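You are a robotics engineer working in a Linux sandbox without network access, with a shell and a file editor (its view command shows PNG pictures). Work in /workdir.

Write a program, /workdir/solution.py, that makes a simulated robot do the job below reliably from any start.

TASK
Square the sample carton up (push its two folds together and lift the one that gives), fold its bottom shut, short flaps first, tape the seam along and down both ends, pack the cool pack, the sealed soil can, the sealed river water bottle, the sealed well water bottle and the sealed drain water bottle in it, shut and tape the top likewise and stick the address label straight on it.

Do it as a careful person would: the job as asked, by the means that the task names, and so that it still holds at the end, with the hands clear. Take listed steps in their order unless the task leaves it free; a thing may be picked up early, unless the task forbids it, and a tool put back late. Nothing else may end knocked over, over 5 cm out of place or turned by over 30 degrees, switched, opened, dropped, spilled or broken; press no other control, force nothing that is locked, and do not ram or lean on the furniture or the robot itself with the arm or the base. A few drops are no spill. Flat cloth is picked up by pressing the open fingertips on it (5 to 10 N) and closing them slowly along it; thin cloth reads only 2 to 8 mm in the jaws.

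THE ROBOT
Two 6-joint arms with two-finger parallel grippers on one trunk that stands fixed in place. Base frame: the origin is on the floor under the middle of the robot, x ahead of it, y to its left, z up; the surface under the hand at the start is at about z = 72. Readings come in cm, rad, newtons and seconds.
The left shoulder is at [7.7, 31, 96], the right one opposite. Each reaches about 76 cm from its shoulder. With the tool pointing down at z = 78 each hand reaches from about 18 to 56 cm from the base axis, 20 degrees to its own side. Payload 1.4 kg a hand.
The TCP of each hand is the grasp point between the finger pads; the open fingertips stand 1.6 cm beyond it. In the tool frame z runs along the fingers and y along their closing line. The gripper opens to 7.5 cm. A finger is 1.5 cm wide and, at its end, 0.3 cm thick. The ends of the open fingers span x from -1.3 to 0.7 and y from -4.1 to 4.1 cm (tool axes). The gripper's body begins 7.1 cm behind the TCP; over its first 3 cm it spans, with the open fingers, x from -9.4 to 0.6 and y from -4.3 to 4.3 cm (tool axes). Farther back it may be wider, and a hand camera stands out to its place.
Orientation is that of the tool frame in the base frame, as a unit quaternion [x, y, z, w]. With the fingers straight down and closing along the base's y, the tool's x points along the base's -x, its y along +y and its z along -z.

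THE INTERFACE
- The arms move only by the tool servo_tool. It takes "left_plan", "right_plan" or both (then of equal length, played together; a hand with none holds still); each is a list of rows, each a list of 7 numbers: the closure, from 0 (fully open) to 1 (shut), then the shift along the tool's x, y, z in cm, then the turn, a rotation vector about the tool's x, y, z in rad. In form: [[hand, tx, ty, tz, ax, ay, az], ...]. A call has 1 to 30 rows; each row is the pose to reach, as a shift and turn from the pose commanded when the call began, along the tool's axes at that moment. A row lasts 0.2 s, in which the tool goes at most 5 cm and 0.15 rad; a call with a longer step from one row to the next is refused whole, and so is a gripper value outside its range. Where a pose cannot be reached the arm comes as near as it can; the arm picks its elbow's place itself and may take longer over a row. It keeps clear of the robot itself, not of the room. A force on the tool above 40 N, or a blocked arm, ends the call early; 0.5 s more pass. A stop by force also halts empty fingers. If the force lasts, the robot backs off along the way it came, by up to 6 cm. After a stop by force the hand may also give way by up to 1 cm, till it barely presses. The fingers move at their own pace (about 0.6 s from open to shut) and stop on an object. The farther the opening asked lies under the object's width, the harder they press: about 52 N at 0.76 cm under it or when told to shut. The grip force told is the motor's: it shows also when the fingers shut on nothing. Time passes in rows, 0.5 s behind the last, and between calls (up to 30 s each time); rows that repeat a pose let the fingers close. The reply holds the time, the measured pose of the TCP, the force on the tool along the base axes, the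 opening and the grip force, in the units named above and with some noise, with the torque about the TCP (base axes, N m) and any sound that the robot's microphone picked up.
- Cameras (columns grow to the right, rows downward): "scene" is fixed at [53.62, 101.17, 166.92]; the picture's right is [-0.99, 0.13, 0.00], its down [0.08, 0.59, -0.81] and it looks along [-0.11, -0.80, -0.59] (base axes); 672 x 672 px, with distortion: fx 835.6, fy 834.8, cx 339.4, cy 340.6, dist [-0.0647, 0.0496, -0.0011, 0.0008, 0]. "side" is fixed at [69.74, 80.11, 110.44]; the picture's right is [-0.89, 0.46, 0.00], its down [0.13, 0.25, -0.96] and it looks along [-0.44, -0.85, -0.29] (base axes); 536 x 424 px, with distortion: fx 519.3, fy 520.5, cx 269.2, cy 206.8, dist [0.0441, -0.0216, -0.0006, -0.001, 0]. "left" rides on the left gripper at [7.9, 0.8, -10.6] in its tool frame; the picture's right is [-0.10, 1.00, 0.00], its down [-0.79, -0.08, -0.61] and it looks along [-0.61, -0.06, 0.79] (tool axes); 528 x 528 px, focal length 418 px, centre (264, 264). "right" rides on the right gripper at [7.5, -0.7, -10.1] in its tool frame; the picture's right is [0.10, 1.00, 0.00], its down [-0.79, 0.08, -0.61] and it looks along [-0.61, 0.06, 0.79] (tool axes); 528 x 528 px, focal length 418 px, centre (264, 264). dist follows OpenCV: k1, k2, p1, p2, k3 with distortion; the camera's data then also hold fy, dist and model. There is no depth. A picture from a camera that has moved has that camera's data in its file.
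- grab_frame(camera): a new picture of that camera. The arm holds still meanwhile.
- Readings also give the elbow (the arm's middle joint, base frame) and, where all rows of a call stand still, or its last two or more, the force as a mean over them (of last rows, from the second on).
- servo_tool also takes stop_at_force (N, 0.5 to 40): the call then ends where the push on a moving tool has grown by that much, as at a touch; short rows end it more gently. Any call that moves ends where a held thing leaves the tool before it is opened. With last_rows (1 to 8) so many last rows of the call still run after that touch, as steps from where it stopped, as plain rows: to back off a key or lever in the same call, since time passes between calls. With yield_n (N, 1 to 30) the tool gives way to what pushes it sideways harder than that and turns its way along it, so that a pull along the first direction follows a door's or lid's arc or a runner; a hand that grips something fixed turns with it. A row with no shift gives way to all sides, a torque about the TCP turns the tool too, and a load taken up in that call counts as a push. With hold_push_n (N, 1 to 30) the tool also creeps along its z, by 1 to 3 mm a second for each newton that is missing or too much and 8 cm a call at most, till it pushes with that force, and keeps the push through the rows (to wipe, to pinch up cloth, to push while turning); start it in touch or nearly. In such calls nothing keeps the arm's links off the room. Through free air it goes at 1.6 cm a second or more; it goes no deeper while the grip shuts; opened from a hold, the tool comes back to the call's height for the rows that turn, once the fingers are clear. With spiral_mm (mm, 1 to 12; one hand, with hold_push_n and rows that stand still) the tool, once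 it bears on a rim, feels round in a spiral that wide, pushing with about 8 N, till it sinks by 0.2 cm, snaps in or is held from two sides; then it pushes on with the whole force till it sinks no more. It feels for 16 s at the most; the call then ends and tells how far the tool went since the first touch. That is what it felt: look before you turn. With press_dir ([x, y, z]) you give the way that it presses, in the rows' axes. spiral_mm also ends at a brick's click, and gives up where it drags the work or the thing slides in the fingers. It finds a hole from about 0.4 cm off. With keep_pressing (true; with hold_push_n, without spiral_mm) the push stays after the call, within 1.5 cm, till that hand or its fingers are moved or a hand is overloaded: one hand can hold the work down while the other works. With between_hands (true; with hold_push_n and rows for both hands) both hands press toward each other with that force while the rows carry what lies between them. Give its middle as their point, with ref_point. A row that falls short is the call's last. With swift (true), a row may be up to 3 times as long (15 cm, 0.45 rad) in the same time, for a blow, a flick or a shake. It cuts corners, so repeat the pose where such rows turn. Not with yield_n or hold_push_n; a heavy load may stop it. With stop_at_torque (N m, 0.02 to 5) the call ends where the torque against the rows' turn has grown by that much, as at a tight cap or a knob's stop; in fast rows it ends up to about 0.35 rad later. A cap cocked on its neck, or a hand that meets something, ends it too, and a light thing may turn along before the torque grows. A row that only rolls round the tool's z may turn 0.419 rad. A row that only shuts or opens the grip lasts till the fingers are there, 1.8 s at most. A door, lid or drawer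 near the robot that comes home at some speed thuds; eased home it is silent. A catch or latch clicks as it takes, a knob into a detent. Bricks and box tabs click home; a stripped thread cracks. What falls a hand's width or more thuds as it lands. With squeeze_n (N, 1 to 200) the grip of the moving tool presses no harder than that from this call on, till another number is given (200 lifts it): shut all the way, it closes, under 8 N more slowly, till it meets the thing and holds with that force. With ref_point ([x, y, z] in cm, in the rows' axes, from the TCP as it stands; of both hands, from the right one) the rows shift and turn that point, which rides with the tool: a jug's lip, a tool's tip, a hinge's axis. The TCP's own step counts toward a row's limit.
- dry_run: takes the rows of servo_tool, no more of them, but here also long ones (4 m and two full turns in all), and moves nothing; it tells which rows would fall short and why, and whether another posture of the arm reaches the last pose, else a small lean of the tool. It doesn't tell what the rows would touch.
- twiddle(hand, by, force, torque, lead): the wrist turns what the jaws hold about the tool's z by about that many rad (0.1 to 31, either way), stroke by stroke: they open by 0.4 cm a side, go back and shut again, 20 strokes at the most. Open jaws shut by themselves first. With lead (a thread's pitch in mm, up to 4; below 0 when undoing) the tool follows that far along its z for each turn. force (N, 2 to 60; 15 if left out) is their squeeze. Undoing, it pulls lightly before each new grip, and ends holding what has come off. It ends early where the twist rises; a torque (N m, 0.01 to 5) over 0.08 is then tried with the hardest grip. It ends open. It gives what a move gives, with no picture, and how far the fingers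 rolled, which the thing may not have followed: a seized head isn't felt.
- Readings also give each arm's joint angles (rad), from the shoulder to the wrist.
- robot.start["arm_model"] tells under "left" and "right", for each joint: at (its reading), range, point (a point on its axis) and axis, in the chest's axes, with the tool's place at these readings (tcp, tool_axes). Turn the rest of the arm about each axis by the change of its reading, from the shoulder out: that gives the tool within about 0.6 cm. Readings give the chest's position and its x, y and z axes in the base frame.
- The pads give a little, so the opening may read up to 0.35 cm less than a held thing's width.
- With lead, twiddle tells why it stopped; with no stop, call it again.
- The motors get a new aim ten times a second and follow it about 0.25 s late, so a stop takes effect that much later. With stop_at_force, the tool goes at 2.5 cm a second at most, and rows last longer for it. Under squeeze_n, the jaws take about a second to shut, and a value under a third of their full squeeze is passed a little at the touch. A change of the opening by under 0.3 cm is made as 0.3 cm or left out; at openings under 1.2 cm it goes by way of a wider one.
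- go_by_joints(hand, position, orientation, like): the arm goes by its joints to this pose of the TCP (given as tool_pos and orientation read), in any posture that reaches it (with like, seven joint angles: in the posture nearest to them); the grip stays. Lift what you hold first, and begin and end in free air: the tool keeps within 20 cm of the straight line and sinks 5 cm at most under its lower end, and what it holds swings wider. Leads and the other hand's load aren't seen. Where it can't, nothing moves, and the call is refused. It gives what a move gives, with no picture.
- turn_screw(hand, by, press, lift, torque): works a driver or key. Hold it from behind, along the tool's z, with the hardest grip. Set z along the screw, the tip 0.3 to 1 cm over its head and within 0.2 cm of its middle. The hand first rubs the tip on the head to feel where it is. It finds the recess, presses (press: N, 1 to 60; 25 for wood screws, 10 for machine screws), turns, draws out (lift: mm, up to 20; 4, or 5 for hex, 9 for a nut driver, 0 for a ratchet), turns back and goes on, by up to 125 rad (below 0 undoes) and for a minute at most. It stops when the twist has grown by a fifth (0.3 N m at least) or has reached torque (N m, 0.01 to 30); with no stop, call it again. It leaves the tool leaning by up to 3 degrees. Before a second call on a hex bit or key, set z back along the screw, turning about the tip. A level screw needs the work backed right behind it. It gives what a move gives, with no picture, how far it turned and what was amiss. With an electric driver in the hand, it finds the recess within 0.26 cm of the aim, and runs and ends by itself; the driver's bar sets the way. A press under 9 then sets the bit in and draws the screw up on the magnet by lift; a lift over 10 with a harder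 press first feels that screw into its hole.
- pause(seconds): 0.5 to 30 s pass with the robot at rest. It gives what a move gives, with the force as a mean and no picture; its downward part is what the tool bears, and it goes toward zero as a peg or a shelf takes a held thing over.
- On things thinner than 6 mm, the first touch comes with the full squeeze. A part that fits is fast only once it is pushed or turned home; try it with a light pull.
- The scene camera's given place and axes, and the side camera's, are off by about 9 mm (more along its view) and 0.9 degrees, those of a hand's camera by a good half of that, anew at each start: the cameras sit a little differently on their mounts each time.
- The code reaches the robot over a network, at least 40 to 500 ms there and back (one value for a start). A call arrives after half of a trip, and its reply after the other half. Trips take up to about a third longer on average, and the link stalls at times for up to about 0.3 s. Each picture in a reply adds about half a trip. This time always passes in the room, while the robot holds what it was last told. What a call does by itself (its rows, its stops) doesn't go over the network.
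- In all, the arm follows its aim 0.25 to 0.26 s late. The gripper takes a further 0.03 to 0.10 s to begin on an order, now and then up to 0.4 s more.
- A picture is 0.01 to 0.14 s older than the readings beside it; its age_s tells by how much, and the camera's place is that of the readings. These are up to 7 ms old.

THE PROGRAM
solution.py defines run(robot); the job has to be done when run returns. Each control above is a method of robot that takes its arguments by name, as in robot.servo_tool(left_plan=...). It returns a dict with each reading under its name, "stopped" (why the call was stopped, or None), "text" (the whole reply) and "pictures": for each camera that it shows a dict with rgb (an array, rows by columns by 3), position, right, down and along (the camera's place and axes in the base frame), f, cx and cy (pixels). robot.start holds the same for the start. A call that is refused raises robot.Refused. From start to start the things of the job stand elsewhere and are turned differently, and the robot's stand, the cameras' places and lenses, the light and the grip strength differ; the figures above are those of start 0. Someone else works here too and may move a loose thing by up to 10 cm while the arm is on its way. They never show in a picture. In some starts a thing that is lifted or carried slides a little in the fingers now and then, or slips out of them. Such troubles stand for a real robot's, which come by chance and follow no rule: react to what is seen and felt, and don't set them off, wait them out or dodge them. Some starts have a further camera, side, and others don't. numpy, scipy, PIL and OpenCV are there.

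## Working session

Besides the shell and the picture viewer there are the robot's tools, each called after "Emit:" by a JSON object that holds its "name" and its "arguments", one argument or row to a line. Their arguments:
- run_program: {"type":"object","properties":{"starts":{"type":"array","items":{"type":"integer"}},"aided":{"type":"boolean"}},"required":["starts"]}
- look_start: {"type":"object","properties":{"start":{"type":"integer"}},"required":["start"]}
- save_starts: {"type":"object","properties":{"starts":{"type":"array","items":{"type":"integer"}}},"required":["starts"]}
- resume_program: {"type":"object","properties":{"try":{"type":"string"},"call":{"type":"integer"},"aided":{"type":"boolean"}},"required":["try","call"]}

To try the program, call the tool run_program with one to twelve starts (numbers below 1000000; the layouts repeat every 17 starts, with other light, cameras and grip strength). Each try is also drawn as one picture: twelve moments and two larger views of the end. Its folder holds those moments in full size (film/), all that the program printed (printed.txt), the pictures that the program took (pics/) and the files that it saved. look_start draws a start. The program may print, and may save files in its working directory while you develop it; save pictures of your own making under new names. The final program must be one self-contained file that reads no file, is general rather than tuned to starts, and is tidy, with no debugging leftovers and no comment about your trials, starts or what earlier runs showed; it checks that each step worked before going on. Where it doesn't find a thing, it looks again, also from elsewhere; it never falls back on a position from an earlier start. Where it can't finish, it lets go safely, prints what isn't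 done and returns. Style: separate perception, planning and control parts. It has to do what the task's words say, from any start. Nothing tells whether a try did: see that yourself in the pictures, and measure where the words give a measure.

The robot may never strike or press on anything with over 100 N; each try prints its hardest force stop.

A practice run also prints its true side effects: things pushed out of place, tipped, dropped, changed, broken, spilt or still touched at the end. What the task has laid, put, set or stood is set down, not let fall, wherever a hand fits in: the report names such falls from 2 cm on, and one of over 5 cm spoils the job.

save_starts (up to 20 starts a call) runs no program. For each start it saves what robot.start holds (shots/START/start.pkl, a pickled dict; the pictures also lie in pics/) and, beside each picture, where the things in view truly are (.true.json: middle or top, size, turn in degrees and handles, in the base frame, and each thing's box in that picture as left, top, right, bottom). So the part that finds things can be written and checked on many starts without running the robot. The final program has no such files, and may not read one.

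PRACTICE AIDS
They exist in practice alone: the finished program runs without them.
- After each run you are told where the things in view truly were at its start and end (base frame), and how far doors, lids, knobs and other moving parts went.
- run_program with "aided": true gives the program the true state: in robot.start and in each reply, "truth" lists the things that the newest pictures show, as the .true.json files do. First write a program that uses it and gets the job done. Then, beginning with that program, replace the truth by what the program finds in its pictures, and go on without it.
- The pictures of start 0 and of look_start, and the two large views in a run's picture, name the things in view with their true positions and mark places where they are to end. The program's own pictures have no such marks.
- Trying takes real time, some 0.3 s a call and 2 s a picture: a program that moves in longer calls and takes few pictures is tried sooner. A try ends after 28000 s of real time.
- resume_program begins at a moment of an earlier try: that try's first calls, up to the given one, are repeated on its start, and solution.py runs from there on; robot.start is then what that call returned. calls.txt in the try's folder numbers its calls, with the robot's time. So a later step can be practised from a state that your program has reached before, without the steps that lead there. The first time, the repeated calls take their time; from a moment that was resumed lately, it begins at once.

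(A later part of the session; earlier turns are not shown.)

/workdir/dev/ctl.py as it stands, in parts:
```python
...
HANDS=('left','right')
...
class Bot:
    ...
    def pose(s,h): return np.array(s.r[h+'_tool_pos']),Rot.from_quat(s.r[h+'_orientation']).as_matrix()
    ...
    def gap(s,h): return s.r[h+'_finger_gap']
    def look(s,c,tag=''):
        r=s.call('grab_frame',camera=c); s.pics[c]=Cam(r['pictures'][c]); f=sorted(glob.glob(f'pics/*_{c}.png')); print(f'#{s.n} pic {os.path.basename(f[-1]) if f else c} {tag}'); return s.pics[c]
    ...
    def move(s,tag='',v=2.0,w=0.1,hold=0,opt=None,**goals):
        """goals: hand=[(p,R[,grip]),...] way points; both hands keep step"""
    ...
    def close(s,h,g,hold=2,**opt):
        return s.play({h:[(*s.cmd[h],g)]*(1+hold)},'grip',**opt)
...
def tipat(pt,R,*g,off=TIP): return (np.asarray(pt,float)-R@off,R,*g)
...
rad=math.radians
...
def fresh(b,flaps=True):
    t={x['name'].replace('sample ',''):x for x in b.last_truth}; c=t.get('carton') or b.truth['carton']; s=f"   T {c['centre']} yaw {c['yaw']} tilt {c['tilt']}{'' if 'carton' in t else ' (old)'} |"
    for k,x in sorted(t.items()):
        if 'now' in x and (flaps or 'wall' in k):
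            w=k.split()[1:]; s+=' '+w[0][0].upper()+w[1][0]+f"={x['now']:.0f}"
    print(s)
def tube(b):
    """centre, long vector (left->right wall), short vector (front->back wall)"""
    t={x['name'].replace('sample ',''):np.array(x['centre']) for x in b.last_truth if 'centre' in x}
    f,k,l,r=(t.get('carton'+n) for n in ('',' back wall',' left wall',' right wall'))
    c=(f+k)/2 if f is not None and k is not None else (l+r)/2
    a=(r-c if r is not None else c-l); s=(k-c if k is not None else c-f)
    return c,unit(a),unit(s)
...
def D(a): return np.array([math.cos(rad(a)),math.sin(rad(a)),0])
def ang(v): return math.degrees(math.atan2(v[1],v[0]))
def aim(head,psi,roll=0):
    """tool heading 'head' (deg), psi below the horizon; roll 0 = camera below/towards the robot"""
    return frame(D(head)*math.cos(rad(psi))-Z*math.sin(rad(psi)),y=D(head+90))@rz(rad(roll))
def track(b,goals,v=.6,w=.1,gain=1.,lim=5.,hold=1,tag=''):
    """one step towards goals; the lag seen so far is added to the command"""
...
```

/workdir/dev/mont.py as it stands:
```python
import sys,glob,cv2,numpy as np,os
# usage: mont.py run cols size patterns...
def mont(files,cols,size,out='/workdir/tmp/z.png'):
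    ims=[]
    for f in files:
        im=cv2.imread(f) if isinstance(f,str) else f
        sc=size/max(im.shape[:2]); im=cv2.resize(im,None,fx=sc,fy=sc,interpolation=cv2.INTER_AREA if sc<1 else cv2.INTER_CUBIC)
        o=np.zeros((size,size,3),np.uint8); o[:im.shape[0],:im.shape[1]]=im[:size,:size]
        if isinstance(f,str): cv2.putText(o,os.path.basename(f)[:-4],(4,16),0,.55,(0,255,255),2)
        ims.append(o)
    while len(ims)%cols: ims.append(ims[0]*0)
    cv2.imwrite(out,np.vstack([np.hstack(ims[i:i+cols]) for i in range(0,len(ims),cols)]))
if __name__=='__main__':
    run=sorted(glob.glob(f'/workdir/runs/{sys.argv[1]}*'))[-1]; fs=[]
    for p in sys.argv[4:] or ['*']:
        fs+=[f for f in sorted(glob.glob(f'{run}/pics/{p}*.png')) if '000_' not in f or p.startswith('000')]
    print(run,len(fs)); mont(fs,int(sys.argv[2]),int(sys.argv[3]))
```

Emit:
{"name": "resume_program", "arguments": {
  "try": "021_start7",
  "call": 65,
  "aided": true
}}

```text
start 7: the program ran to its end; ended at 136 s after 19 calls; force stops 0; side effects: pk carton right bottom is still touched; picture: runs/027_start7/film.png
truly, at the start (base frame, cm): sample carton middle [36.3, 14.1, 72.2], turned -70.0 degrees; cool pack middle [31.0, 35.9, 73.2], turned -28.0 degrees; sample carton inside top [32.1, 12.6, 80.3], turned -70.0 degrees; sealed soil can middle [43.6, 46.7, 73.6], turned -84.0 degrees; sealed river water bottle middle [56.0, 19.3, 75.8], turned 133.0 degrees; sealed well water bottle middle [48.2, 33.5, 75.8], turned 167.0 degrees; sealed drain water bottle middle [55.4, 54.7, 75.8], turned 44.0 degrees; address label middle [58.8, 42.0, 79.5], turned -82.0 degrees; red tape gun middle [44.2, -27.6, 74.9], turned 10.0 degrees; sample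 carton right bottom flap middle [34.6, -7.2, 72.5], turned to -0.0 degrees (shut 90.0, open 0.0); sample carton back bottom flap middle [33.1, -4.0, 73.1], turned to 0.0 degrees (shut 90.0, open 0.0); sample carton right wall middle [42.9, -4.3, 72.5], turned to 2.0 degrees (shut 90.0, open 0.0); sample carton back wall middle [41.7, -1.0, 73.1], turned to 178.0 degrees (shut 90.0, open 0.0)
truly, at the end (base frame, cm): sample carton middle [34.2, -12.6, 87.9], turned -49.0 degrees; cool pack middle [31.0, 35.9, 73.2], turned -28.0 degrees; sample carton inside top [40.8, -6.1, 88.3], turned -49.0 degrees; sealed soil can middle [43.6, 46.7, 73.6], turned -84.0 degrees; sealed river water bottle middle [56.0, 19.3, 75.8], turned 133.0 degrees; sealed well water bottle middle [48.2, 33.5, 75.8], turned 167.0 degrees; sealed drain water bottle middle [55.4, 54.7, 75.8], turned 44.0 degrees; address label middle [58.8, 42.0, 79.5], turned -82.0 degrees; sample carton right bottom flap middle [45.8, -13.9, 103.2], turned to -99.4 degrees (shut 90.0, open 0.0); sample carton right wall middle [46.2, -15.4, 97.8], turned to 75.7 degrees (shut 90.0, open 0.0); sample carton right top flap middle [48.0, -22.9, 93.6], turned to -1.0 degrees (shut 90.0, open 0.0); sample carton front bottom flap middle [32.3, -4.9, 92.4], turned to -1.4 degrees (shut 90.0, open 0.0); sample carton back bottom flap middle [48.4, -1.0, 92.3], turned to -2.1 degrees (shut 90.0, open 0.0); sample carton left bottom flap middle [36.4, 1.4, 82.2], turned to -0.4 degrees (shut 90.0, open 0.0); sample carton back wall middle [50.1, -8.8, 87.8], turned to 104.3 degrees (shut 90.0, open 0.0); sample carton front top flap middle [36.0, -20.4, 83.5], turned to -1.4 degrees (shut 90.0, open 0.0)
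truly, parts that move: sample carton right bottom flap turns from 90 (shut) to 0 (open) degrees: -0 at the start, -99.7 to 46.9 on the way, -99.4 at the end; sample carton back bottom flap turns from 90 (shut) to 0 (open) degrees: 0 at the start, -12.2 to 0 on the way, -2.1 at the end; sample carton right wall turns from 90 (shut) to 0 (open) degrees: 2 at the start, 2 to 88 on the way, 75.7 at the end; sample carton back wall turns from 90 (shut) to 0 (open) degrees: 178 at the start, 92 to 178 on the way, 104.3 at the end; sample carton left bottom flap turns from 90 (shut) to 0 (open) degrees: 0.6 at the start, -19.3 to 36.6 on the way, -0.4 at the end; sample carton left wall turns from 90 (shut) to 0 (open) degrees: 86.2 at the start, 71.4 to 88 on the way, 75.7 at the end; sample carton front bottom flap turns from 90 (shut) to 0 (open) degrees: -0.6 at the start, -7.6 to -0.6 on the way, -1.4 at the end; sample carton left top flap turns from 90 (shut) to 0 (open) degrees: -1.2 at the start, -1.2 to 4.4 on the way, 4.2 at the end
```

```bash
cd /workdir; dev/lg | grep -v pic; python3 dev/mont.py 0 3 400 09 1
```

```text
/workdir/runs/027_start7
resumed 021 65 t 99.0 99.2
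#66  L p38.1,13.1,96.3 d-0.1,0.5,0.1 a1 F2,0,4 g0.3 | R p41.7,-10.6,96.1 d1.0,-0.1,-0.2 a3 F4,2,1 g0.3 
   T [32.8, -0.7, 85.2] yaw -72.0 tilt 90 | Bb=-2 Bw=92 Fb=-1 Lb=-0 Lt=-1 Lw=88 Rb=0 Rt=-0 Rw=88
#67  L p37.7,12.8,96.3 d-0.8,1.7,0.3 a2 F-2,4,2 g0.3 | R p41.5,-10.3,96.2 d0.9,-1.4,0.1 a4 F-1,-3,-0 g0.3 
   T [32.5, -0.7, 85.2] yaw -71.0 tilt 90 | Bb=-2 Bw=93 Fb=-1 Lb=2 Lt=-1 Lw=87 Rb=2 Rt=-0 Rw=87
     r5.1 a-4 v-0.9 | r4.9 a-2 v-1.9 |
#68  L p38.1,10.5,96.2 d-0.9,2.8,0.1 a6 F-2,5,2 g2.7 | R p40.4,-8.1,96.2 d0.6,-2.5,-0.1 a5 F-1,-6,-1 g2.6 
   T [32.2, 1.4, 85.1] yaw -72.0 tilt 90 | Bb=-2 Bw=108 Fb=-1 Lb=9 Lt=-1 Lw=72 Rb=12 Rt=-0 Rw=72
     r4.9 a10 v-0.9 | r5.0 a13 v-2.5 |
#69  L p38.6,9.6,95.9 d-0.7,4.3,-0.2 a10 F-0,6,7 g3.0 | R p40.7,-6.8,96.0 d0.9,-3.4,-0.2 a8 F2,-4,3 g3.3 
   T [32.6, 1.5, 85.1] yaw -73.0 tilt 90 | Bb=-5 Bw=109 Fb=-5 Lb=21 Lt=-1 Lw=71 Rb=22 Rt=-0 Rw=71
     r4.8 a22 v-0.7 | r5.0 a26 v-1.9 |
#70  L p39.3,9.0,95.7 d-0.0,5.8,-0.0 a14 F-3,11,14 g3.2 | R p41.4,-5.7,95.3 d1.9,-4.0,-0.4 a10 F3,-8,6 g3.3 
   T [33.3, 1.3, 85.1] yaw -73.0 tilt 90 | Bb=-12 Bw=107 Fb=-8 Lb=30 Lt=-1 Lw=73 Rb=41 Rt=-0 Rw=73
     r4.9 a35 v-0.1 | r4.9 a44 v-0.9 |
#71  L p40.4,8.7,95.8 d1.6,7.4,1.5 a23 F-1,2,2 g3.1 | R p41.9,-6.4,95.0 d3.5,-6.0,0.4 a20 F-2,-2,1 g3.0 stopped in row 2 (left hand): the held thing left the tool; the commanded pose is now 
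   T [34.0, -0.4, 85.1] yaw -71.0 tilt 90 | Bb=-6 Bw=99 Fb=-4 Lb=37 Lt=-1 Lw=81 Rb=47 Rt=-0 Rw=81
     r5.3 a40 v1.1 | r4.3 a40 v-0.5 |
#72  L p42.4,9.4,95.6 d3.7,2.9,3.4 a13 F-3,14,17 g2.6 | R p44.2,-6.3,95.1 d3.9,-2.1,2.9 a11 F0,-8,13 g2.5 
   T [36.3, -0.1, 84.9] yaw -71.0 tilt 91 | Bb=-4 Bw=98 Fb=-2 Lb=33 Lt=-1 Lw=82 Rb=40 Rt=-0 Rw=82
     r5.5 a44 v3.4 | r4.6 a41 v1.9 |
#74  L p41.1,10.6,97.2 d3.2,2.3,1.1 a10 F-1,7,6 g1.4 | R p44.3,-7.9,97.2 d3.3,-1.9,1.0 a10 F-0,-7,5 g1.1 
#75  L p36.4,11.3,100.8 d-1.3,2.0,-3.1 a8 F-2,3,-2 g0.6 | R p42.5,-9.6,102.2 d1.3,-2.5,-1.7 a7 F-0,-5,-2 g0.7 
   T [31.5, -1.5, 89.0] yaw -62.0 tilt 96 | Bb=-2 Bw=107 Fb=-1 Lb=7 Lt=-1 Lw=73 Rb=4 Rt=-0 Rw=73
#76  R p44.1,-19.1,105.6 d0.4,-0.3,-1.3 a1 F-5,1,-3 g0.3 
#77  L p38.1,7.2,98.8 d0.7,-0.1,0.3 a3 F-3,2,-1 g0.2 
#78  L p38.2,6.3,96.8 d1.3,-0.5,4.1 a7 F-2,5,18 g0.2 
   T [32.7, -9.3, 89.6] yaw -64.0 tilt 102 | Bb=-2 Bw=102 Fb=-1 Lb=10 Lt=4 Lw=78 Rb=-46 Rt=-0 Rw=78
     r8.5 a50 v-1.8 | r16.8 a-31 v-1.5 |
#79  L p38.3,4.2,90.1 d1.9,-2.6,3.0 a10 F-0,2,9 g0.4 
   T [34.3, -11.1, 88.5] yaw -55.0 tilt 102 | Bb=-2 Bw=104 Fb=-5 Lb=26 Lt=4 Lw=76 Rb=-93 Rt=-1 Rw=76
     r8.6 a98 v-2.3 | r17.3 a-25 v-1.2 |
#80  L p37.7,4.4,88.8 d1.9,-4.7,2.8 a14 F-1,-0,8 g0.5 
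   T [34.1, -11.5, 88.2] yaw -53.0 tilt 102 | Bb=-2 Bw=103 Fb=-4 Lb=24 Lt=4 Lw=76 Rb=-97 Rt=-1 Rw=76
     r8.4 a108 v-2.8 | r17.1 a-24 v-1.5 |
#81  L p35.4,9.7,84.8 d-0.2,-2.4,0.3 a5 F-2,-2,1 g0.0 stopped in row 7 (left hand): the held thing left the tool; the commanded pose is now the measured one
   T [34.2, -12.6, 87.9] yaw -49.0 tilt 102 | Bb=-2 Bw=104 Fb=-1 Ft=-1 Lb=-0 Lw=76 Rb=-100 Rt=-1 Rw=76
     r6.9 a161 v-4.1 | r17.1 a-24 v-1.6 |
#83  L p37.5,6.4,102.5 d-0.1,0.2,0.2 a1 F-2,2,-2 g0.0 
   T [34.2, -12.6, 87.9] yaw -49.0 tilt 102 | Bb=-2 Bw=104 Fb=-1 Ft=-1 Lb=-0 Rb=-99 Rt=-1 Rw=76
/workdir/runs/027_start7 3
```

View /workdir/tmp/z.png

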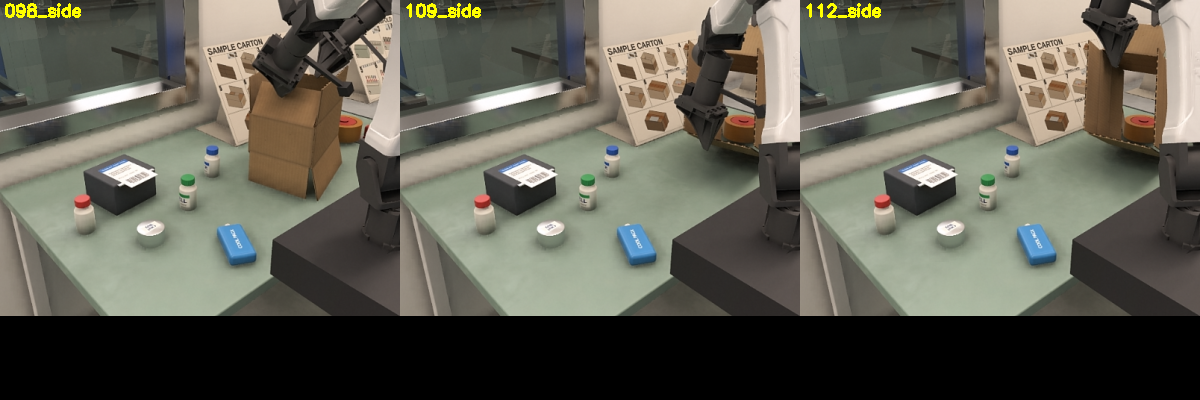

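```bash
cd /workdir
echo "021 54" > dev/resume.txt; cat > dev/exp.py <<'E'
from ctl import *
def main(b):
    c=np.array([48.35,3.15,72]); a,s=-77.3,-38.5; E=2
    def P(c,a,s,z,g=None,ps=65):
        return {h:tipat(c+k*11.3*D(a)+(k*E-1)*D(s)+z*Z,aim(s,ps),*([g] if g is not None else [])) for h,k in (('left',-1),('right',1))}
    b.move(**P(c,a,s,28.5,ps=55)); b.move(**P(c,a,s,23.8),v=1,hold=1); b.move(**P(c,a,s,23.8,1),hold=3); fresh(b)
    c2=np.array([42,2,72.])
    for k,a2,s2 in ((.5,-75,-10),(1,-78,12),(1,-106,38),(1,-84,14)):
        b.move(**P(c+(c2-c)*k,a2,s2,23.9),v=1,w=.08,hold=1); fresh(b,0)
    c=c2; u=D(-80); v=D(10); H=17.7
    def S(al,r=6.3,up=0,gap=0,ps=65,tilt=0,hands=HANDS):
        o={}
        for h,k in (('left',-1),('right',1)):
            R=rv(v*k*rad(tilt))@aim(10,ps)
            tip=c+k*(11.5-r*math.sin(rad(al)))*u+(k*E-1)*v+(H+up+r*math.cos(rad(al)))*Z
            if h in hands: o[h]=tipat(tip,R,1-gap/7.5,off=TIP+[0,-k*gap/2,0])
        return o
    def where():
        s=''
        for h,k in (('left',-1),('right',1)):
            p,R=b.pose(h); t=p+R@(TIP+[0,-k*b.gap(h)/2,0])-c; x=11.5-k*t@u; z=t[2]-H; s+=f' r{math.hypot(x,z):.1f} a{math.degrees(math.atan2(x,z)):.0f} v{t@v:.1f} |'
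        print('   ',s)
    b.move(**S(15),hold=1); fresh(b); where()
    for al,g,t in ((25,3,5),(42,3.8,16),(58,3.8,25),(72,3.8,32)):
        track(b,S(al,gap=g,tilt=t),gain=.9); fresh(b); where()
    b.look('side')
    b.move(**S(45,up=.5,tilt=30,gap=3.8),v=.7,hold=1); b.move(**S(30,up=7,tilt=30,gap=3.8),v=1,hold=1); b.look('scene'); fresh(b)
E
python3 dev/dry.py | grep -v '^     r'
```

```text
resumed 021 54 t 83.5 83.5
  WARN #55 {'rik': -1.6}
  WARN #56 {'rik': -1.5}
  WARN #57 {'rik': -1.3}
  WARN #58 {'rik': -0.9}
dry done
```

Emit:
{"name": "resume_program", "arguments": {
  "try": "021_start7",
  "call": 54,
  "aided": true
}}

```text
start 7: the program ran to its end; ended at 85 s after 2 calls; force stops 0; side effects: none; picture: runs/028_start7/film.png
truly, at the start (base frame, cm): sample carton middle [36.3, 14.1, 72.2], turned -70.0 degrees; cool pack middle [31.0, 35.9, 73.2], turned -28.0 degrees; sample carton inside top [32.1, 12.6, 80.3], turned -70.0 degrees; sealed soil can middle [43.6, 46.7, 73.6], turned -84.0 degrees; sealed river water bottle middle [56.0, 19.3, 75.8], turned 133.0 degrees; sealed well water bottle middle [48.2, 33.5, 75.8], turned 167.0 degrees; sealed drain water bottle middle [55.4, 54.7, 75.8], turned 44.0 degrees; address label middle [58.8, 42.0, 79.5], turned -82.0 degrees; red tape gun middle [44.2, -27.6, 74.9], turned 10.0 degrees; sample carton right bottom flap middle [34.6, -7.2, 72.5], turned to -0.0 degrees (shut 90.0, open 0.0); sample carton back bottom flap middle [33.1, -4.0, 73.1], turned to 0.0 degrees (shut 90.0, open 0.0); sample carton right wall middle [42.9, -4.3, 72.5], turned to 2.0 degrees (shut 90.0, open 0.0); sample carton back wall middle [41.7, -1.0, 73.1], turned to 178.0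 degrees (shut 90.0, open 0.0)
truly, at the end (base frame, cm): sample carton middle [42.0, 8.2, 85.1], turned -77.0 degrees; cool pack middle [31.0, 35.9, 73.2], turned -28.0 degrees; sample carton inside top [50.0, 10.1, 89.6], turned -77.0 degrees; sealed soil can middle [43.6, 46.7, 73.6], turned -84.0 degrees; sealed river water bottle middle [56.0, 19.3, 75.8], turned 133.0 degrees; sealed well water bottle middle [48.2, 33.5, 75.8], turned 167.0 degrees; sealed drain water bottle middle [55.4, 54.7, 75.8], turned 44.0 degrees; address label middle [58.8, 42.0, 79.5], turned -82.0 degrees; sample carton left bottom flap middle [45.8, 14.5, 93.9], turned to 0.0 degrees (shut 90.0, open 0.0); sample carton right bottom flap middle [50.9, -8.2, 93.9], turned to -0.9 degrees (shut 90.0, open 0.0); sample carton front bottom flap middle [42.0, 8.2, 94.3], turned to 0.2 degrees (shut 90.0, open 0.0); sample carton back bottom flap middle [54.6, -1.9, 94.3], turned to 2.0 degrees (shut 90.0, open 0.0); sample carton left wall middle [45.8, 14.5, 85.1], turned to 37.2 degrees (shut 90.0, open 0.0); sample carton right wall middle [50.9, -8.2, 85.1], turned to 37.2 degrees (shut 90.0, open 0.0); sample carton back wall middle [54.7, -1.9, 85.1], turned to 142.8 degrees (shut 90.0, open 0.0); sample carton left top flap middle [45.9, 14.6, 76.4], turned to -1.3 degrees (shut 90.0, open 0.0)
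truly, parts that move: sample carton right bottom flap turns from 90 (shut) to 0 (open) degrees: -0 at the start, -0.9 to -0 on the way, -0.9 at the end; sample carton back bottom flap turns from 90 (shut) to 0 (open) degrees: 0 at the start, 0 to 2.6 on the way, 2 at the end; sample carton right wall turns from 90 (shut) to 0 (open) degrees: 2 at the start, 2 to 37.2 on the way, 37.2 at the end; sample carton back wall turns from 90 (shut) to 0 (open) degrees: 178 at the start, 142.8 to 178 on the way, 142.8 at the end; sample carton front bottom flap turns from 90 (shut) to 0 (open) degrees: 0.2 at the start, 0.2 to 0.2 on the way, 0.2 at the end; sample carton left bottom flap turns from 90 (shut) to 0 (open) degrees: 0 at the start, 0 to 0 on the way, 0 at the end; sample carton back top flap turns from 90 (shut) to 0 (open) degrees: -0.7 at the start, -0.7 to -0.7 on the way, -0.7 at the end; sample carton right top flap turns from 90 (shut) to 0 (open) degrees: 1.2 at the start, 1.2 to 1.2 on the way, 1.2 at the end
```

```bash
cd /workdir; dev/lg | grep -v pic; python3 dev/mont.py 0 3 400 07 08 09 1
```

```text
/workdir/runs/028_start7
resumed 021 54 t 83.5 83.5
#55  L p44.9,14.6,101.1 d2.1,-1.9,-0.7 a4 F1,-1,0 g4.9 | R p49.0,-6.9,102.1 d-2.0,1.0,0.2 a7 F-0,1,0 g4.8 
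    ! right hand out of reach, approached as far as the arm can: row 1 (row 1: joint 4 at its end (1 is at the shoulder); short by 0.5 cm and 0.017 rad)
ABORTED
/workdir/runs/028_start7 1
```

```bash
cd /workdir; python3 - <<'E'
s=open('dev/exp.py').read()
s=s.replace("b.move(**P(c,a,s,28.5,ps=55)); b.move(**P(c,a,s,23.8),v=1,hold=1); b.move(**P(c,a,s,23.8,1),hold=3)","b.move(**P(c,a,s,28,ps=42)); b.move(**P(c,a,s,23.8,ps=52),v=1,hold=1); b.move(**P(c,a,s,23.8,1,ps=52),hold=3)")
s=s.replace("a2,s2,23.9)","a2,s2,23.9,ps=52)").replace("gap=0,ps=65,tilt","gap=0,ps=52,tilt")
open('dev/exp.py','w').write(s)
E
python3 dev/dry.py | grep -v '^     r'
```

```text
resumed 021 54 t 83.5 83.5
  WARN #55 {'rik': 0.1}
dry done
```

Emit:
{"name": "resume_program", "arguments": {
  "try": "021_start7",
  "call": 54,
  "aided": true
}}

```text
start 7: the program ran to its end; ended at 111 s after 16 calls; force stops 0; side effects: none; picture: runs/029_start7/film.png
truly, at the start (base frame, cm): sample carton middle [36.3, 14.1, 72.2], turned -70.0 degrees; cool pack middle [31.0, 35.9, 73.2], turned -28.0 degrees; sample carton inside top [32.1, 12.6, 80.3], turned -70.0 degrees; sealed soil can middle [43.6, 46.7, 73.6], turned -84.0 degrees; sealed river water bottle middle [56.0, 19.3, 75.8], turned 133.0 degrees; sealed well water bottle middle [48.2, 33.5, 75.8], turned 167.0 degrees; sealed drain water bottle middle [55.4, 54.7, 75.8], turned 44.0 degrees; address label middle [58.8, 42.0, 79.5], turned -82.0 degrees; red tape gun middle [44.2, -27.6, 74.9], turned 10.0 degrees; sample carton right bottom flap middle [34.6, -7.2, 72.5], turned to -0.0 degrees (shut 90.0, open 0.0); sample carton back bottom flap middle [33.1, -4.0, 73.1], turned to 0.0 degrees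 (shut 90.0, open 0.0); sample carton right wall middle [42.9, -4.3, 72.5], turned to 2.0 degrees (shut 90.0, open 0.0); sample carton back wall middle [41.7, -1.0, 73.1], turned to 178.0 degrees (shut 90.0, open 0.0)
truly, at the end (base frame, cm): sample carton middle [32.5, 5.6, 85.1], turned -70.0 degrees; cool pack middle [31.0, 35.9, 73.2], turned -28.0 degrees; sample carton inside top [40.2, 8.3, 89.6], turned -70.0 degrees; sealed soil can middle [43.6, 46.7, 73.6], turned -84.0 degrees; sealed river water bottle middle [56.0, 19.3, 75.8], turned 133.0 degrees; sealed well water bottle middle [48.2, 33.5, 75.8], turned 167.0 degrees; sealed drain water bottle middle [55.4, 54.7, 75.8], turned 44.0 degrees; address label middle [58.8, 42.0, 79.5], turned -82.0 degrees; sample carton right bottom flap middle [44.2, -2.9, 93.8], turned to 11.8 degrees (shut 90.0, open 0.0); sample carton front bottom flap middle [32.4, 5.5, 94.3], turned to -2.1 degrees (shut 90.0, open 0.0); sample carton left bottom flap middle [37.1, 16.2, 93.3], turned to 32.5 degrees (shut 90.0, open 0.0); sample carton back bottom flap middle [48.6, 9.1, 94.3], turned to -1.0 degrees (shut 90.0, open 0.0); sample carton right wall middle [44.4, -3.7, 85.1], turned to 82.5 degrees (shut 90.0, open 0.0); sample carton left wall middle [36.6, 18.3, 85.1], turned to 82.5 degrees (shut 90.0, open 0.0); sample carton back wall middle [48.5, 9.1, 85.1], turned to 97.5 degrees (shut 90.0, open 0.0); sample carton right top flap middle [44.4, -3.7, 76.4], turned to 0.5 degrees (shut 90.0, open 0.0)
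truly, parts that move: sample carton right bottom flap turns from 90 (shut) to 0 (open) degrees: -0 at the start, -2 to 27.5 on the way, 11.8 at the end; sample carton back bottom flap turns from 90 (shut) to 0 (open) degrees: 0 at the start, -1 to 2 on the way, -1 at the end; sample carton right wall turns from 90 (shut) to 0 (open) degrees: 2 at the start, 2 to 135 on the way, 82.5 at the end; sample carton back wall turns from 90 (shut) to 0 (open) degrees: 178 at the start, 45 to 178 on the way, 97.5 at the end; sample carton left bottom flap turns from 90 (shut) to 0 (open) degrees: 0 at the start, -0.3 to 64 on the way, 32.5 at the end; sample carton front bottom flap turns from 90 (shut) to 0 (open) degrees: 0.2 at the start, -2.1 to 0.2 on the way, -2.1 at the end; sample carton left wall turns from 90 (shut) to 0 (open) degrees: 37.2 at the start, 36.8 to 135 on the way, 82.5 at the end; sample carton left top flap turns from 90 (shut) to 0 (open) degrees: -1.3 at the start, -1.3 to -1.3 on the way, -1.3 at the end
```

```bash
cd /workdir; dev/lg | grep -v pic; python3 dev/mont.py 0 3 400 07 08 09 1
```

```text
/workdir/runs/029_start7
resumed 021 54 t 83.5 83.5
#55  L p42.8,16.6,101.0 d0.1,-0.1,-0.1 a1 F3,-1,2 g4.9 | R p50.5,-7.4,99.9 d-0.2,0.4,-1.2 a1 F1,1,0 g4.8 
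#56  L p43.1,16.5,97.6 d0.3,-0.1,0.5 a2 F-2,1,0 g4.9 | R p50.7,-8.0,97.3 d-0.2,-0.1,0.2 a1 F0,1,1 g4.8 
#57  L p43.1,16.6,97.6 d0.3,-0.0,0.5 a2 F-1,0,0 g0.3 | R p50.7,-8.2,97.3 d-0.2,-0.2,0.2 a1 F-3,-2,-0 g0.3 
   T [42.1, 8.2, 85.1] yaw -76.0 tilt 90 | Bb=2 Bw=143 Fb=-1 Lb=1 Lw=37 Rb=-2 Rt=1 Rw=37
#58  L p39.7,14.6,98.2 d1.3,0.5,1.0 a3 F1,1,1 g0.3 | R p48.4,-8.7,97.1 d0.2,-0.3,-0.1 a1 F2,2,2 g0.3 
   T [38.3, 4.5, 85.3] yaw -74.0 tilt 88 | Bw=117 Lw=63 Rw=63
#59  L p36.7,13.1,98.1 d0.8,0.8,0.9 a4 F-1,3,2 g0.3 | R p44.6,-9.5,97.0 d0.1,-0.4,-0.2 a1 F3,2,4 g0.3 
   T [34.8, 1.0, 85.1] yaw -77.0 tilt 89 | Bw=92 Lw=88 Rw=88
#60  L p41.7,11.5,98.1 d-0.3,1.1,0.9 a4 F-4,3,1 g0.3 | R p39.6,-9.9,96.8 d0.6,-1.1,-0.4 a4 F3,0,2 g0.3 
   T [35.4, -2.5, 85.2] yaw -100.0 tilt 90 | Bw=45 Lw=135 Rw=135
#61  L p37.9,12.7,98.0 d0.9,0.4,0.8 a3 F2,-1,3 g0.3 | R p43.1,-10.1,96.9 d-0.2,-0.9,-0.3 a1 F-2,-3,-1 g0.3 
   T [34.6, -0.1, 85.1] yaw -83.0 tilt 90 | Bw=82 Lw=98 Rw=98
#62  L p37.2,12.4,98.0 d0.8,1.4,0.9 a3 F1,1,4 g0.3 | R p43.8,-9.6,97.0 d0.0,-1.9,-0.1 a3 F-1,-5,-2 g0.3 
   T [34.5, 0.4, 85.1] yaw -80.0 tilt 89 | Bb=0 Bw=90 Fb=-1 Lb=2 Lw=90 Rb=3 Rt=0 Rw=90
     r7.1 a2 v-2.0 | r6.0 a-4 v0.7 |
#63  L p36.8,9.8,97.0 d0.6,2.4,1.0 a6 F-0,4,4 g3.0 | R p43.6,-6.6,96.9 d0.3,-3.0,-0.1 a6 F0,-5,1 g3.0 
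   T [34.5, 0.7, 85.1] yaw -77.0 tilt 90 | Bb=0 Bw=90 Fb=-1 Lb=18 Lw=90 Rb=14 Rt=0 Rw=90
     r6.1 a14 v-2.9 | r5.9 a12 v1.0 |
#64  L p36.6,6.9,94.8 d-0.1,2.0,-0.5 a5 F0,3,2 g3.8 | R p44.5,-3.1,96.5 d1.6,-2.1,0.3 a6 F3,-3,3 g3.6 
   T [34.8, 0.8, 85.1] yaw -66.0 tilt 90 | Bb=-1 Bw=87 Fb=-1 Ft=0 Lb=64 Lw=93 Rb=28 Rw=93
     r5.3 a52 v-3.7 | r6.9 a42 v2.5 |
#65  L p37.4,4.6,95.4 d0.1,0.1,-0.0 a1 F2,-2,1 g3.8 | R p42.1,-1.3,95.0 d0.6,-0.2,0.2 a2 F1,-1,0 g3.9 
   T [32.1, 6.2, 85.1] yaw -68.0 tilt 90 | Bb=-1 Bw=96 Fb=-1 Lb=32 Lw=84 Rb=17 Rt=0 Rw=84
     r8.1 a63 v-3.1 | r7.9 a66 v0.4 |
#66  L p37.6,5.5,94.2 d0.3,-0.2,0.4 a1 F0,-2,1 g3.8 | R p42.7,-1.8,94.7 d0.4,0.5,1.0 a3 F2,2,4 g3.7 
   T [32.2, 6.5, 85.1] yaw -67.0 tilt 90 | Bb=-1 Bw=96 Fb=-2 Ft=-0 Lb=32 Lw=84 Rb=12 Rw=84
     r6.8 a70 v-2.8 | r7.5 a67 v1.0 |
#68  L p37.0,7.4,96.1 d-0.1,0.1,-0.7 a1 F0,-0,-2 g3.8 | R p42.8,-3.9,95.7 d-0.3,0.1,-1.1 a1 F0,0,-0 g3.6 
#69  L p36.9,8.4,103.6 d-0.0,-0.2,-0.7 a1 F-1,-1,-1 g3.8 | R p43.3,-5.4,103.2 d-0.1,-0.1,-1.1 a1 F-1,1,-1 g3.6 
   T [32.5, 5.6, 85.1] yaw -70.0 tilt 90 | Bb=-1 Bw=98 Fb=-2 Lb=32 Lw=82 Rb=12 Rt=0 Rw=82
/workdir/runs/029_start7 2
```

```bash
cd /workdir
cat > dev/fold.py <<'E'
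from ctl import *
class Box:
    def __init__(s,c,yaw,H): s.c=np.array([c[0],c[1],72.]); s.yaw=yaw; s.u=D(yaw); s.v=D(yaw+90); s.H=H
    def at(s,a,b,z): return s.c+a*s.u+b*s.v+z*Z
def box_truth(b,H):
    c,a,s=tube(b); y=ang(a); y=(y+180)%180-180; x=Box(c,y,H); print('   box',x.c[:2],round(y,1),'shear',round((ang(s)-ang(a))%180)); return x
def arc(x,n,half,al,r,side=0,up=0):
    """point on a flap whose wall has outward normal n"""
    return x.c+n*(half-r*math.sin(rad(al)))+np.cross(Z,n)*side+(x.H+up+r*math.cos(rad(al)))*Z
def polar(b,h,x,n,half,off=TIP):
    p,R=b.pose(h); t=p+R@off-x.c; a=half-t@n; z=t[2]-x.H; print(f'     {h[0]} r{math.hypot(a,z):.1f} a{math.degrees(math.atan2(a,z)):.0f} s{t@np.cross(Z,n):.1f}')
def short_flap(b,h,x,other=None,als=(0,15,30,45,60,75,90,105,120,135),r=6.2,side=0):
    k=-1 if h=='left' else 1; n=k*x.u; head=ang(-n)
    def P(al,r=r,up=0): return tipat(arc(x,n,11.5,al,r,side,up),aim(head,np.interp(al,[0,90,135],[45,65,75])),1)
    a0=als[0]-25
    b.move(**{h:[P(a0,up=7),P(a0)]},hold=1)
    for al in als:
        track(b,{h:P(al),**(other or {})},gain=.85); fresh(b); polar(b,h,x,n,11.5)
    b.move(**{h:[P(a) for a in (110,90,70)]+[P(60,up=8)]},v=1,hold=1); fresh(b)
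E
echo "029 61" > dev/resume.txt; cat > dev/exp.py <<'E'
from fold import *
def main(b):
    x=Box([42,2],-80,17.7); u,v=x.u,x.v
    hold={'right':tipat(x.at(11.3,1,23.6),aim(12,52))}
    def S(al,r=6.1,up=0,gap=0,tilt=0): return tipat(arc(x,-u,11.5,al,r,3,up),rv(-v*rad(tilt))@aim(10,55),1-gap/7.5,off=TIP+[0,gap/2,0])
    b.move(left=S(12),**hold,hold=1); fresh(b)
    for al,g,t in ((22,2.5,0),(34,3.5,4),(46,3.8,8),(58,3.8,12),(70,3.8,15)):
        track(b,{'left':S(al,gap=g,tilt=t),**hold},gain=.85); fresh(b); polar(b,'left',x,-u,11.5,TIP+[0,g/2,0])
    b.move(left=[S(45,up=.5,tilt=15,gap=3.8),S(30,up=7,tilt=15,gap=3.8)],**hold,v=.8,hold=1); fresh(b)
    x=box_truth(b,17.7)
    short_flap(b,'left',x,hold,als=(45,60,75,90,105,120,135))
    b.look('side')
E
python3 dev/dry.py | grep -v '^     '
```

```text
resumed 029 61 t 97.0 97.0
   box [42.5  1.9] -83.1 shear 97
   T [34.6, -0.1, 85.1] yaw -83.0 tilt 90 | Bb=0 Bt=-1 Bw=82 Fb=-1 Ft=0 Lb=-0 Lt=-1 Lw=98 Rb=0 Rt=0 Rw=98
   T [34.6, -0.1, 85.1] yaw -83.0 tilt 90 | Bb=0 Bt=-1 Bw=82 Fb=-1 Ft=0 Lb=-0 Lt=-1 Lw=98 Rb=0 Rt=0 Rw=98
   T [34.6, -0.1, 85.1] yaw -83.0 tilt 90 | Bb=0 Bt=-1 Bw=82 Fb=-1 Ft=0 Lb=-0 Lt=-1 Lw=98 Rb=0 Rt=0 Rw=98
   T [34.6, -0.1, 85.1] yaw -83.0 tilt 90 | Bb=0 Bt=-1 Bw=82 Fb=-1 Ft=0 Lb=-0 Lt=-1 Lw=98 Rb=0 Rt=0 Rw=98
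   T [34.6, -0.1, 85.1] yaw -83.0 tilt 90 | Bb=0 Bt=-1 Bw=82 Fb=-1 Ft=0 Lb=-0 Lt=-1 Lw=98 Rb=0 Rt=0 Rw=98
   T [34.6, -0.1, 85.1] yaw -83.0 tilt 90 | Bb=0 Bt=-1 Bw=82 Fb=-1 Ft=0 Lb=-0 Lt=-1 Lw=98 Rb=0 Rt=0 Rw=98
   T [34.6, -0.1, 85.1] yaw -83.0 tilt 90 | Bb=0 Bt=-1 Bw=82 Fb=-1 Ft=0 Lb=-0 Lt=-1 Lw=98 Rb=0 Rt=0 Rw=98
   T [34.6, -0.1, 85.1] yaw -83.0 tilt 90 | Bb=0 Bt=-1 Bw=82 Fb=-1 Ft=0 Lb=-0 Lt=-1 Lw=98 Rb=0 Rt=0 Rw=98
dry done
```

Emit:
{"name": "resume_program", "arguments": {
  "try": "029_start7",
  "call": 61,
  "aided": true
}}

```text
start 7: the program ran to its end; ended at 132 s after 17 calls; force stops 0; side effects: pk carton right bottom is still touched; picture: runs/030_start7/film.png
truly, at the start (base frame, cm): sample carton middle [36.3, 14.1, 72.2], turned -70.0 degrees; cool pack middle [31.0, 35.9, 73.2], turned -28.0 degrees; sample carton inside top [32.1, 12.6, 80.3], turned -70.0 degrees; sealed soil can middle [43.6, 46.7, 73.6], turned -84.0 degrees; sealed river water bottle middle [56.0, 19.3, 75.8], turned 133.0 degrees; sealed well water bottle middle [48.2, 33.5, 75.8], turned 167.0 degrees; sealed drain water bottle middle [55.4, 54.7, 75.8], turned 44.0 degrees; address label middle [58.8, 42.0, 79.5], turned -82.0 degrees; red tape gun middle [44.2, -27.6, 74.9], turned 10.0 degrees; sample carton right bottom flap middle [34.6, -7.2, 72.5], turned to -0.0 degrees (shut 90.0, open 0.0); sample carton back bottom flap middle [33.1, -4.0, 73.1], turned to 0.0 degrees (shut 90.0, open 0.0); sample carton right wall middle [42.9, -4.3, 72.5], turned to 2.0 degrees (shut 90.0, open 0.0); sample carton back wall middle [41.7, -1.0, 73.1], turned to 178.0 degrees (shut 90.0, open 0.0)
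truly, at the end (base frame, cm): sample carton middle [33.4, 2.1, 85.2], turned -76.0 degrees; cool pack middle [31.0, 35.9, 73.2], turned -28.0 degrees; sample carton inside top [41.3, 4.1, 89.6], turned -76.0 degrees; sealed soil can middle [43.6, 46.7, 73.6], turned -84.0 degrees; sealed river water bottle middle [56.0, 19.3, 75.8], turned 133.0 degrees; sealed well water bottle middle [48.2, 33.5, 75.8], turned 167.0 degrees; sealed drain water bottle middle [55.4, 54.7, 75.8], turned 44.0 degrees; address label middle [58.8, 42.0, 79.5], turned -82.0 degrees; sample carton right bottom flap middle [44.3, -7.4, 94.0], turned to -3.3 degrees (shut 90.0, open 0.0); sample carton left bottom flap middle [39.3, 11.9, 91.7], turned to 62.8 degrees (shut 90.0, open 0.0); sample carton back bottom flap middle [49.3, 6.1, 94.3], turned to 0.2 degrees (shut 90.0, open 0.0); sample carton front bottom flap middle [33.3, 2.1, 94.3], turned to -1.4 degrees (shut 90.0, open 0.0); sample carton right wall middle [44.3, -7.2, 85.2], turned to 89.7 degrees (shut 90.0, open 0.0); sample carton left wall middle [38.5, 15.4, 85.1], turned to 89.7 degrees (shut 90.0, open 0.0); sample carton back wall middle [49.3, 6.1, 85.2], turned to 90.3 degrees (shut 90.0, open 0.0); sample carton right top flap middle [44.2, -7.2, 76.5], turned to 0.5 degrees (shut 90.0, open 0.0)
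truly, parts that move: sample carton right bottom flap turns from 90 (shut) to 0 (open) degrees: -0 at the start, -3.3 to 2.3 on the way, -3.3 at the end; sample carton back bottom flap turns from 90 (shut) to 0 (open) degrees: 0 at the start, 0 to 2 on the way, 0.2 at the end; sample carton right wall turns from 90 (shut) to 0 (open) degrees: 2 at the start, 2 to 135 on the way, 89.7 at the end; sample carton back wall turns from 90 (shut) to 0 (open) degrees: 178 at the start, 45 to 178 on the way, 90.3 at the end; sample carton left bottom flap turns from 90 (shut) to 0 (open) degrees: 0 at the start, -0.3 to 116.8 on the way, 62.8 at the end; sample carton front bottom flap turns from 90 (shut) to 0 (open) degrees: 0.2 at the start, -3.5 to 0.2 on the way, -1.4 at the end; sample carton left wall turns from 90 (shut) to 0 (open) degrees: 37.2 at the start, 36.8 to 135 on the way, 89.7 at the end; sample carton left top flap turns from 90 (shut) to 0 (open) degrees: -1.3 at the start, -1.3 to -1.2 on the way, -1.2 at the end
```

```bash
cd /workdir; dev/lg | grep -v pic; python3 dev/mont.py 0 3 400 09 1
```

```text
/workdir/runs/030_start7
resumed 029 61 t 97.0 97.0
#62  L p37.7,12.6,98.0 d1.3,1.1,1.0 a6 F-0,2,1 g0.3 | R p43.6,-10.1,96.9 d-0.4,-0.9,-0.1 a1 F-4,-4,0 g0.3 
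   T [34.6, 0.1, 85.1] yaw -82.0 tilt 90 | Bb=0 Bw=86 Fb=-1 Lb=1 Lw=94 Rb=0 Rt=0 Rw=94
#63  L p36.1,10.2,96.4 d0.3,2.0,0.5 a4 F-1,4,2 g2.5 | R p43.9,-9.9,96.9 d-0.5,-1.6,-0.1 a2 F-2,-2,1 g0.3 
   T [34.3, 0.1, 85.1] yaw -79.0 tilt 90 | Bb=0 Bw=89 Fb=-1 Lb=10 Lt=-1 Lw=91 Rb=1 Rw=91
     l r5.4 a11 s3.6
#64  L p36.4,9.2,96.2 d-0.5,3.2,0.4 a7 F-1,5,5 g3.5 | R p44.1,-9.9,96.9 d-0.4,-2.1,-0.1 a4 F-2,-4,1 g0.3 
   T [34.4, 0.0, 85.1] yaw -78.0 tilt 90 | Bb=0 Bw=90 Fb=-1 Lb=17 Lt=-1 Lw=90 Rb=1 Rw=90
     l r5.4 a19 s3.5
#65  L p37.2,7.1,95.2 d-0.5,3.2,-0.1 a8 F-2,4,4 g3.9 | R p44.2,-9.9,96.9 d-0.2,-2.5,-0.1 a5 F-2,-3,1 g0.3 
   T [34.7, 0.0, 85.1] yaw -79.0 tilt 90 | Bb=0 Bw=89 Fb=-1 Lb=46 Lt=-1 Lw=91 Rb=1 Rw=91
     l r5.5 a45 s3.0
#66  L p37.6,6.0,94.5 d-0.2,2.7,-0.2 a7 F0,3,4 g3.9 | R p44.2,-9.9,96.9 d0.0,-2.9,-0.2 a6 F2,-4,3 g0.3 
   T [34.7, 0.0, 85.1] yaw -79.0 tilt 90 | Bb=0 Bw=89 Fb=-3 Lb=62 Lt=-1 Lw=91 Rb=1 Rw=91
     l r6.0 a59 s2.7
#67  L p38.2,4.7,94.0 d0.6,1.5,0.2 a5 F2,2,5 g3.8 | R p44.2,-9.8,96.9 d0.2,-3.1,-0.2 a7 F2,-3,4 g0.3 
   T [34.7, 0.0, 85.1] yaw -79.0 tilt 90 | Bb=0 Bw=89 Fb=-4 Ft=-1 Lb=73 Lw=91 Rb=1 Rw=91
     l r7.2 a70 s2.4
#68  L p37.0,8.1,103.0 d0.0,-0.1,-0.8 a1 F-0,0,-2 g3.8 | R p44.2,-9.9,96.9 d0.1,-0.8,-0.0 a1 F1,0,2 g0.3 
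   T [34.4, 0.1, 85.1] yaw -78.0 tilt 90 | Bb=0 Bw=90 Fb=-1 Lb=36 Lw=90 Rb=1 Rt=0 Rw=90
   box [42.4  1.9] -77.6 shear 90
#69  L p40.1,11.9,97.2 d-0.1,-0.1,0.3 a1 F0,-0,1 g0.0 
#70  L p40.3,10.1,95.2 d-0.4,0.4,0.1 a1 F-3,2,-0 g0.0 | R p44.1,-9.7,96.9 d0.2,-1.2,-0.1 a2 F0,-2,2 g0.3 
   T [34.4, 0.3, 85.1] yaw -77.0 tilt 90 | Bb=0 Bw=90 Fb=-1 Lb=47 Lt=-1 Lw=90 Rb=0 Rw=90
     l r5.7 a43 s0.3
#71  L p40.7,9.1,94.3 d-0.6,0.8,0.1 a2 F-2,3,1 g0.0 | R p44.1,-9.7,96.9 d0.2,-1.6,-0.1 a3 F0,-4,0 g0.3 
   T [34.5, 0.4, 85.1] yaw -78.0 tilt 90 | Bb=0 Bw=90 Fb=-1 Lb=60 Lt=-1 Lw=90 Rb=0 Rw=90
     l r5.8 a57 s0.1
#72  L p40.9,8.4,93.1 d-0.7,1.2,0.4 a2 F-4,4,2 g0.0 | R p44.2,-9.7,96.9 d0.3,-1.9,-0.1 a3 F0,-2,1 g0.3 
   T [34.5, 0.4, 85.1] yaw -78.0 tilt 90 | Bb=0 Bw=90 Fb=-1 Lb=74 Lt=-1 Lw=90 Rb=0 Rw=90
     l r5.8 a71 s0.1
#73  L p41.1,7.7,91.4 d-0.6,1.1,0.6 a2 F-4,3,2 g0.0 | R p44.2,-9.7,96.9 d0.3,-2.1,-0.1 a4 F-0,-4,1 g0.3 
   T [34.5, 0.4, 85.1] yaw -78.0 tilt 90 | Bb=0 Bw=90 Fb=-1 Lb=92 Lt=-1 Lw=90 Rb=0 Rw=90
     l r6.1 a88 s-0.0
#74  L p41.4,7.3,90.1 d-0.2,0.4,1.0 a0 F-3,2,2 g0.0 | R p44.1,-9.6,96.9 d0.4,-2.2,-0.1 a4 F1,-3,1 g0.3 
   T [34.5, 0.4, 85.1] yaw -78.0 tilt 90 | Bb=0 Bw=90 Fb=-1 Lb=103 Lt=-1 Lw=90 Rb=0 Rw=90
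     l r6.6 a100 s-0.2
#75  L p41.5,7.6,88.4 d0.3,-0.4,1.1 a2 F-2,1,3 g0.0 | R p43.8,-8.8,96.9 d0.1,-1.5,-0.2 a3 F-1,-3,-2 g0.3 
   T [34.1, 1.4, 85.2] yaw -78.0 tilt 90 | Bb=0 Bw=89 Fb=-1 Lb=114 Lt=-1 Lw=91 Rb=-1 Rw=91
     l r6.8 a114 s-0.3
#76  L p41.4,8.3,87.1 d0.9,-1.2,1.2 a4 F1,-1,2 g0.0 | R p43.8,-8.2,96.9 d-0.2,-0.4,-0.1 a0 F-1,0,-1 g0.3 
   T [33.7, 2.1, 85.2] yaw -77.0 tilt 90 | Bb=0 Bw=89 Fb=-1 Lb=117 Lt=-1 Lw=91 Rb=-3 Rw=91
     l r6.8 a127 s-0.4
#77  L p40.8,8.6,101.2 d-0.1,-0.0,-1.0 a1 F0,-2,-2 g0.0 
   T [33.4, 2.1, 85.2] yaw -76.0 tilt 90 | Bb=0 Bw=90 Fb=-1 Lb=63 Lw=90 Rb=-3 Rt=0 Rw=90
/workdir/runs/030_start7 1
```

```bash
cd /workdir
echo "030 77" > dev/resume.txt; cat > dev/exp.py <<'E'
from fold import *
def main(b):
    x=box_truth(b,17.7); u,v=x.u,x.v; U=x.yaw
    RL=aim(U,35); b.move(left=[tipat(x.at(-15,0,27),RL),tipat(x.at(-14,0,16),RL),tipat(x.at(-11.9,0,16),RL)],hold=1)
    back={'left':tipat(x.at(-11.8,0,16),RL)}
    b.close('right',.6); b.move(right=(b.cmd['right'][0]+6*Z,None)); fresh(b)
    short_flap(b,'right',x,back,als=(10,25,40,55,70,85,100,115,130,140))
    b.look('side'); fresh(b); x=box_truth(b,18.1); u,v=x.u,x.v; U=x.yaw
    b.move(left=[tipat(x.at(-16,0,17),RL),tipat(x.at(-16,3,30),RL)],right=(b.cmd['right'][0]+8*u+2*Z,None))
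    RR=aim(U+90+35,40); b.move(right=[tipat(x.at(8,-13,30),RR),tipat(x.at(0,-11,24),RR),tipat(x.at(0,-11,16.5),RR),tipat(x.at(0,-8.4,16.5),RR)],hold=1)
    back={'right':tipat(x.at(0,-8.3,16.5),RR)}
    def P(al,r=6.3,up=0): return tipat(arc(x,v,8,al,r,0,up),aim(U+15,55),1)
    b.move(left=[P(-25,up=6),P(-25)],hold=1)
    for al in (5,15,25,35,45,55,70):
        track(b,{'left':P(al),**back},gain=.85); fresh(b); polar(b,'left',x,v,8)
    b.look('side'); b.look('scene')
E
python3 dev/dry.py | grep -v '^   '
```

```text
resumed 030 77 t 131.9 131.9
  WARN #81 {'rik': -2.0}
  WARN #92 {'rik': -1.0}
  WARN #94 {'rik': -4.0}
  WARN #95 {'rik': -0.6}
dry done
```

```bash
cd /workdir; python3 - <<'E'
s=open('dev/fold.py').read()
s=s.replace("r=6.2,side=0):","r=6.2,side=0,turn=0,ps=(45,65,75)):").replace("aim(head,np.interp(al,[0,90,135],[45,65,75]))","aim(head+np.interp(al,[0,90],[turn,0]),np.interp(al,[0,90,135],ps))").replace("P(a0,up=7)","P(a0,up=5)").replace("P(60,up=8)","P(60,up=7)")
open('dev/fold.py','w').write(s)
s=open('dev/exp.py').read()
s=s.replace("130,140))","130,140),turn=-25,ps=(45,62,72))").replace("right=(b.cmd['right'][0]+8*u+2*Z,None)","right=(b.cmd['right'][0]+8*u+2*Z,aim(45,45))").replace("RR=aim(U+90+35,40)","RR=aim(U+90+45,50)").replace("x.at(8,-13,30)","x.at(8,-10,30)").replace("x.at(0,-11,24)","x.at(0,-10.5,28)").replace("x.at(0,-11,16.5)","x.at(0,-10.5,16.5)")
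open('dev/exp.py','w').write(s)
E
python3 dev/dry.py | grep -v '^   '
```

```text
resumed 030 77 t 131.9 131.9
dry done
```

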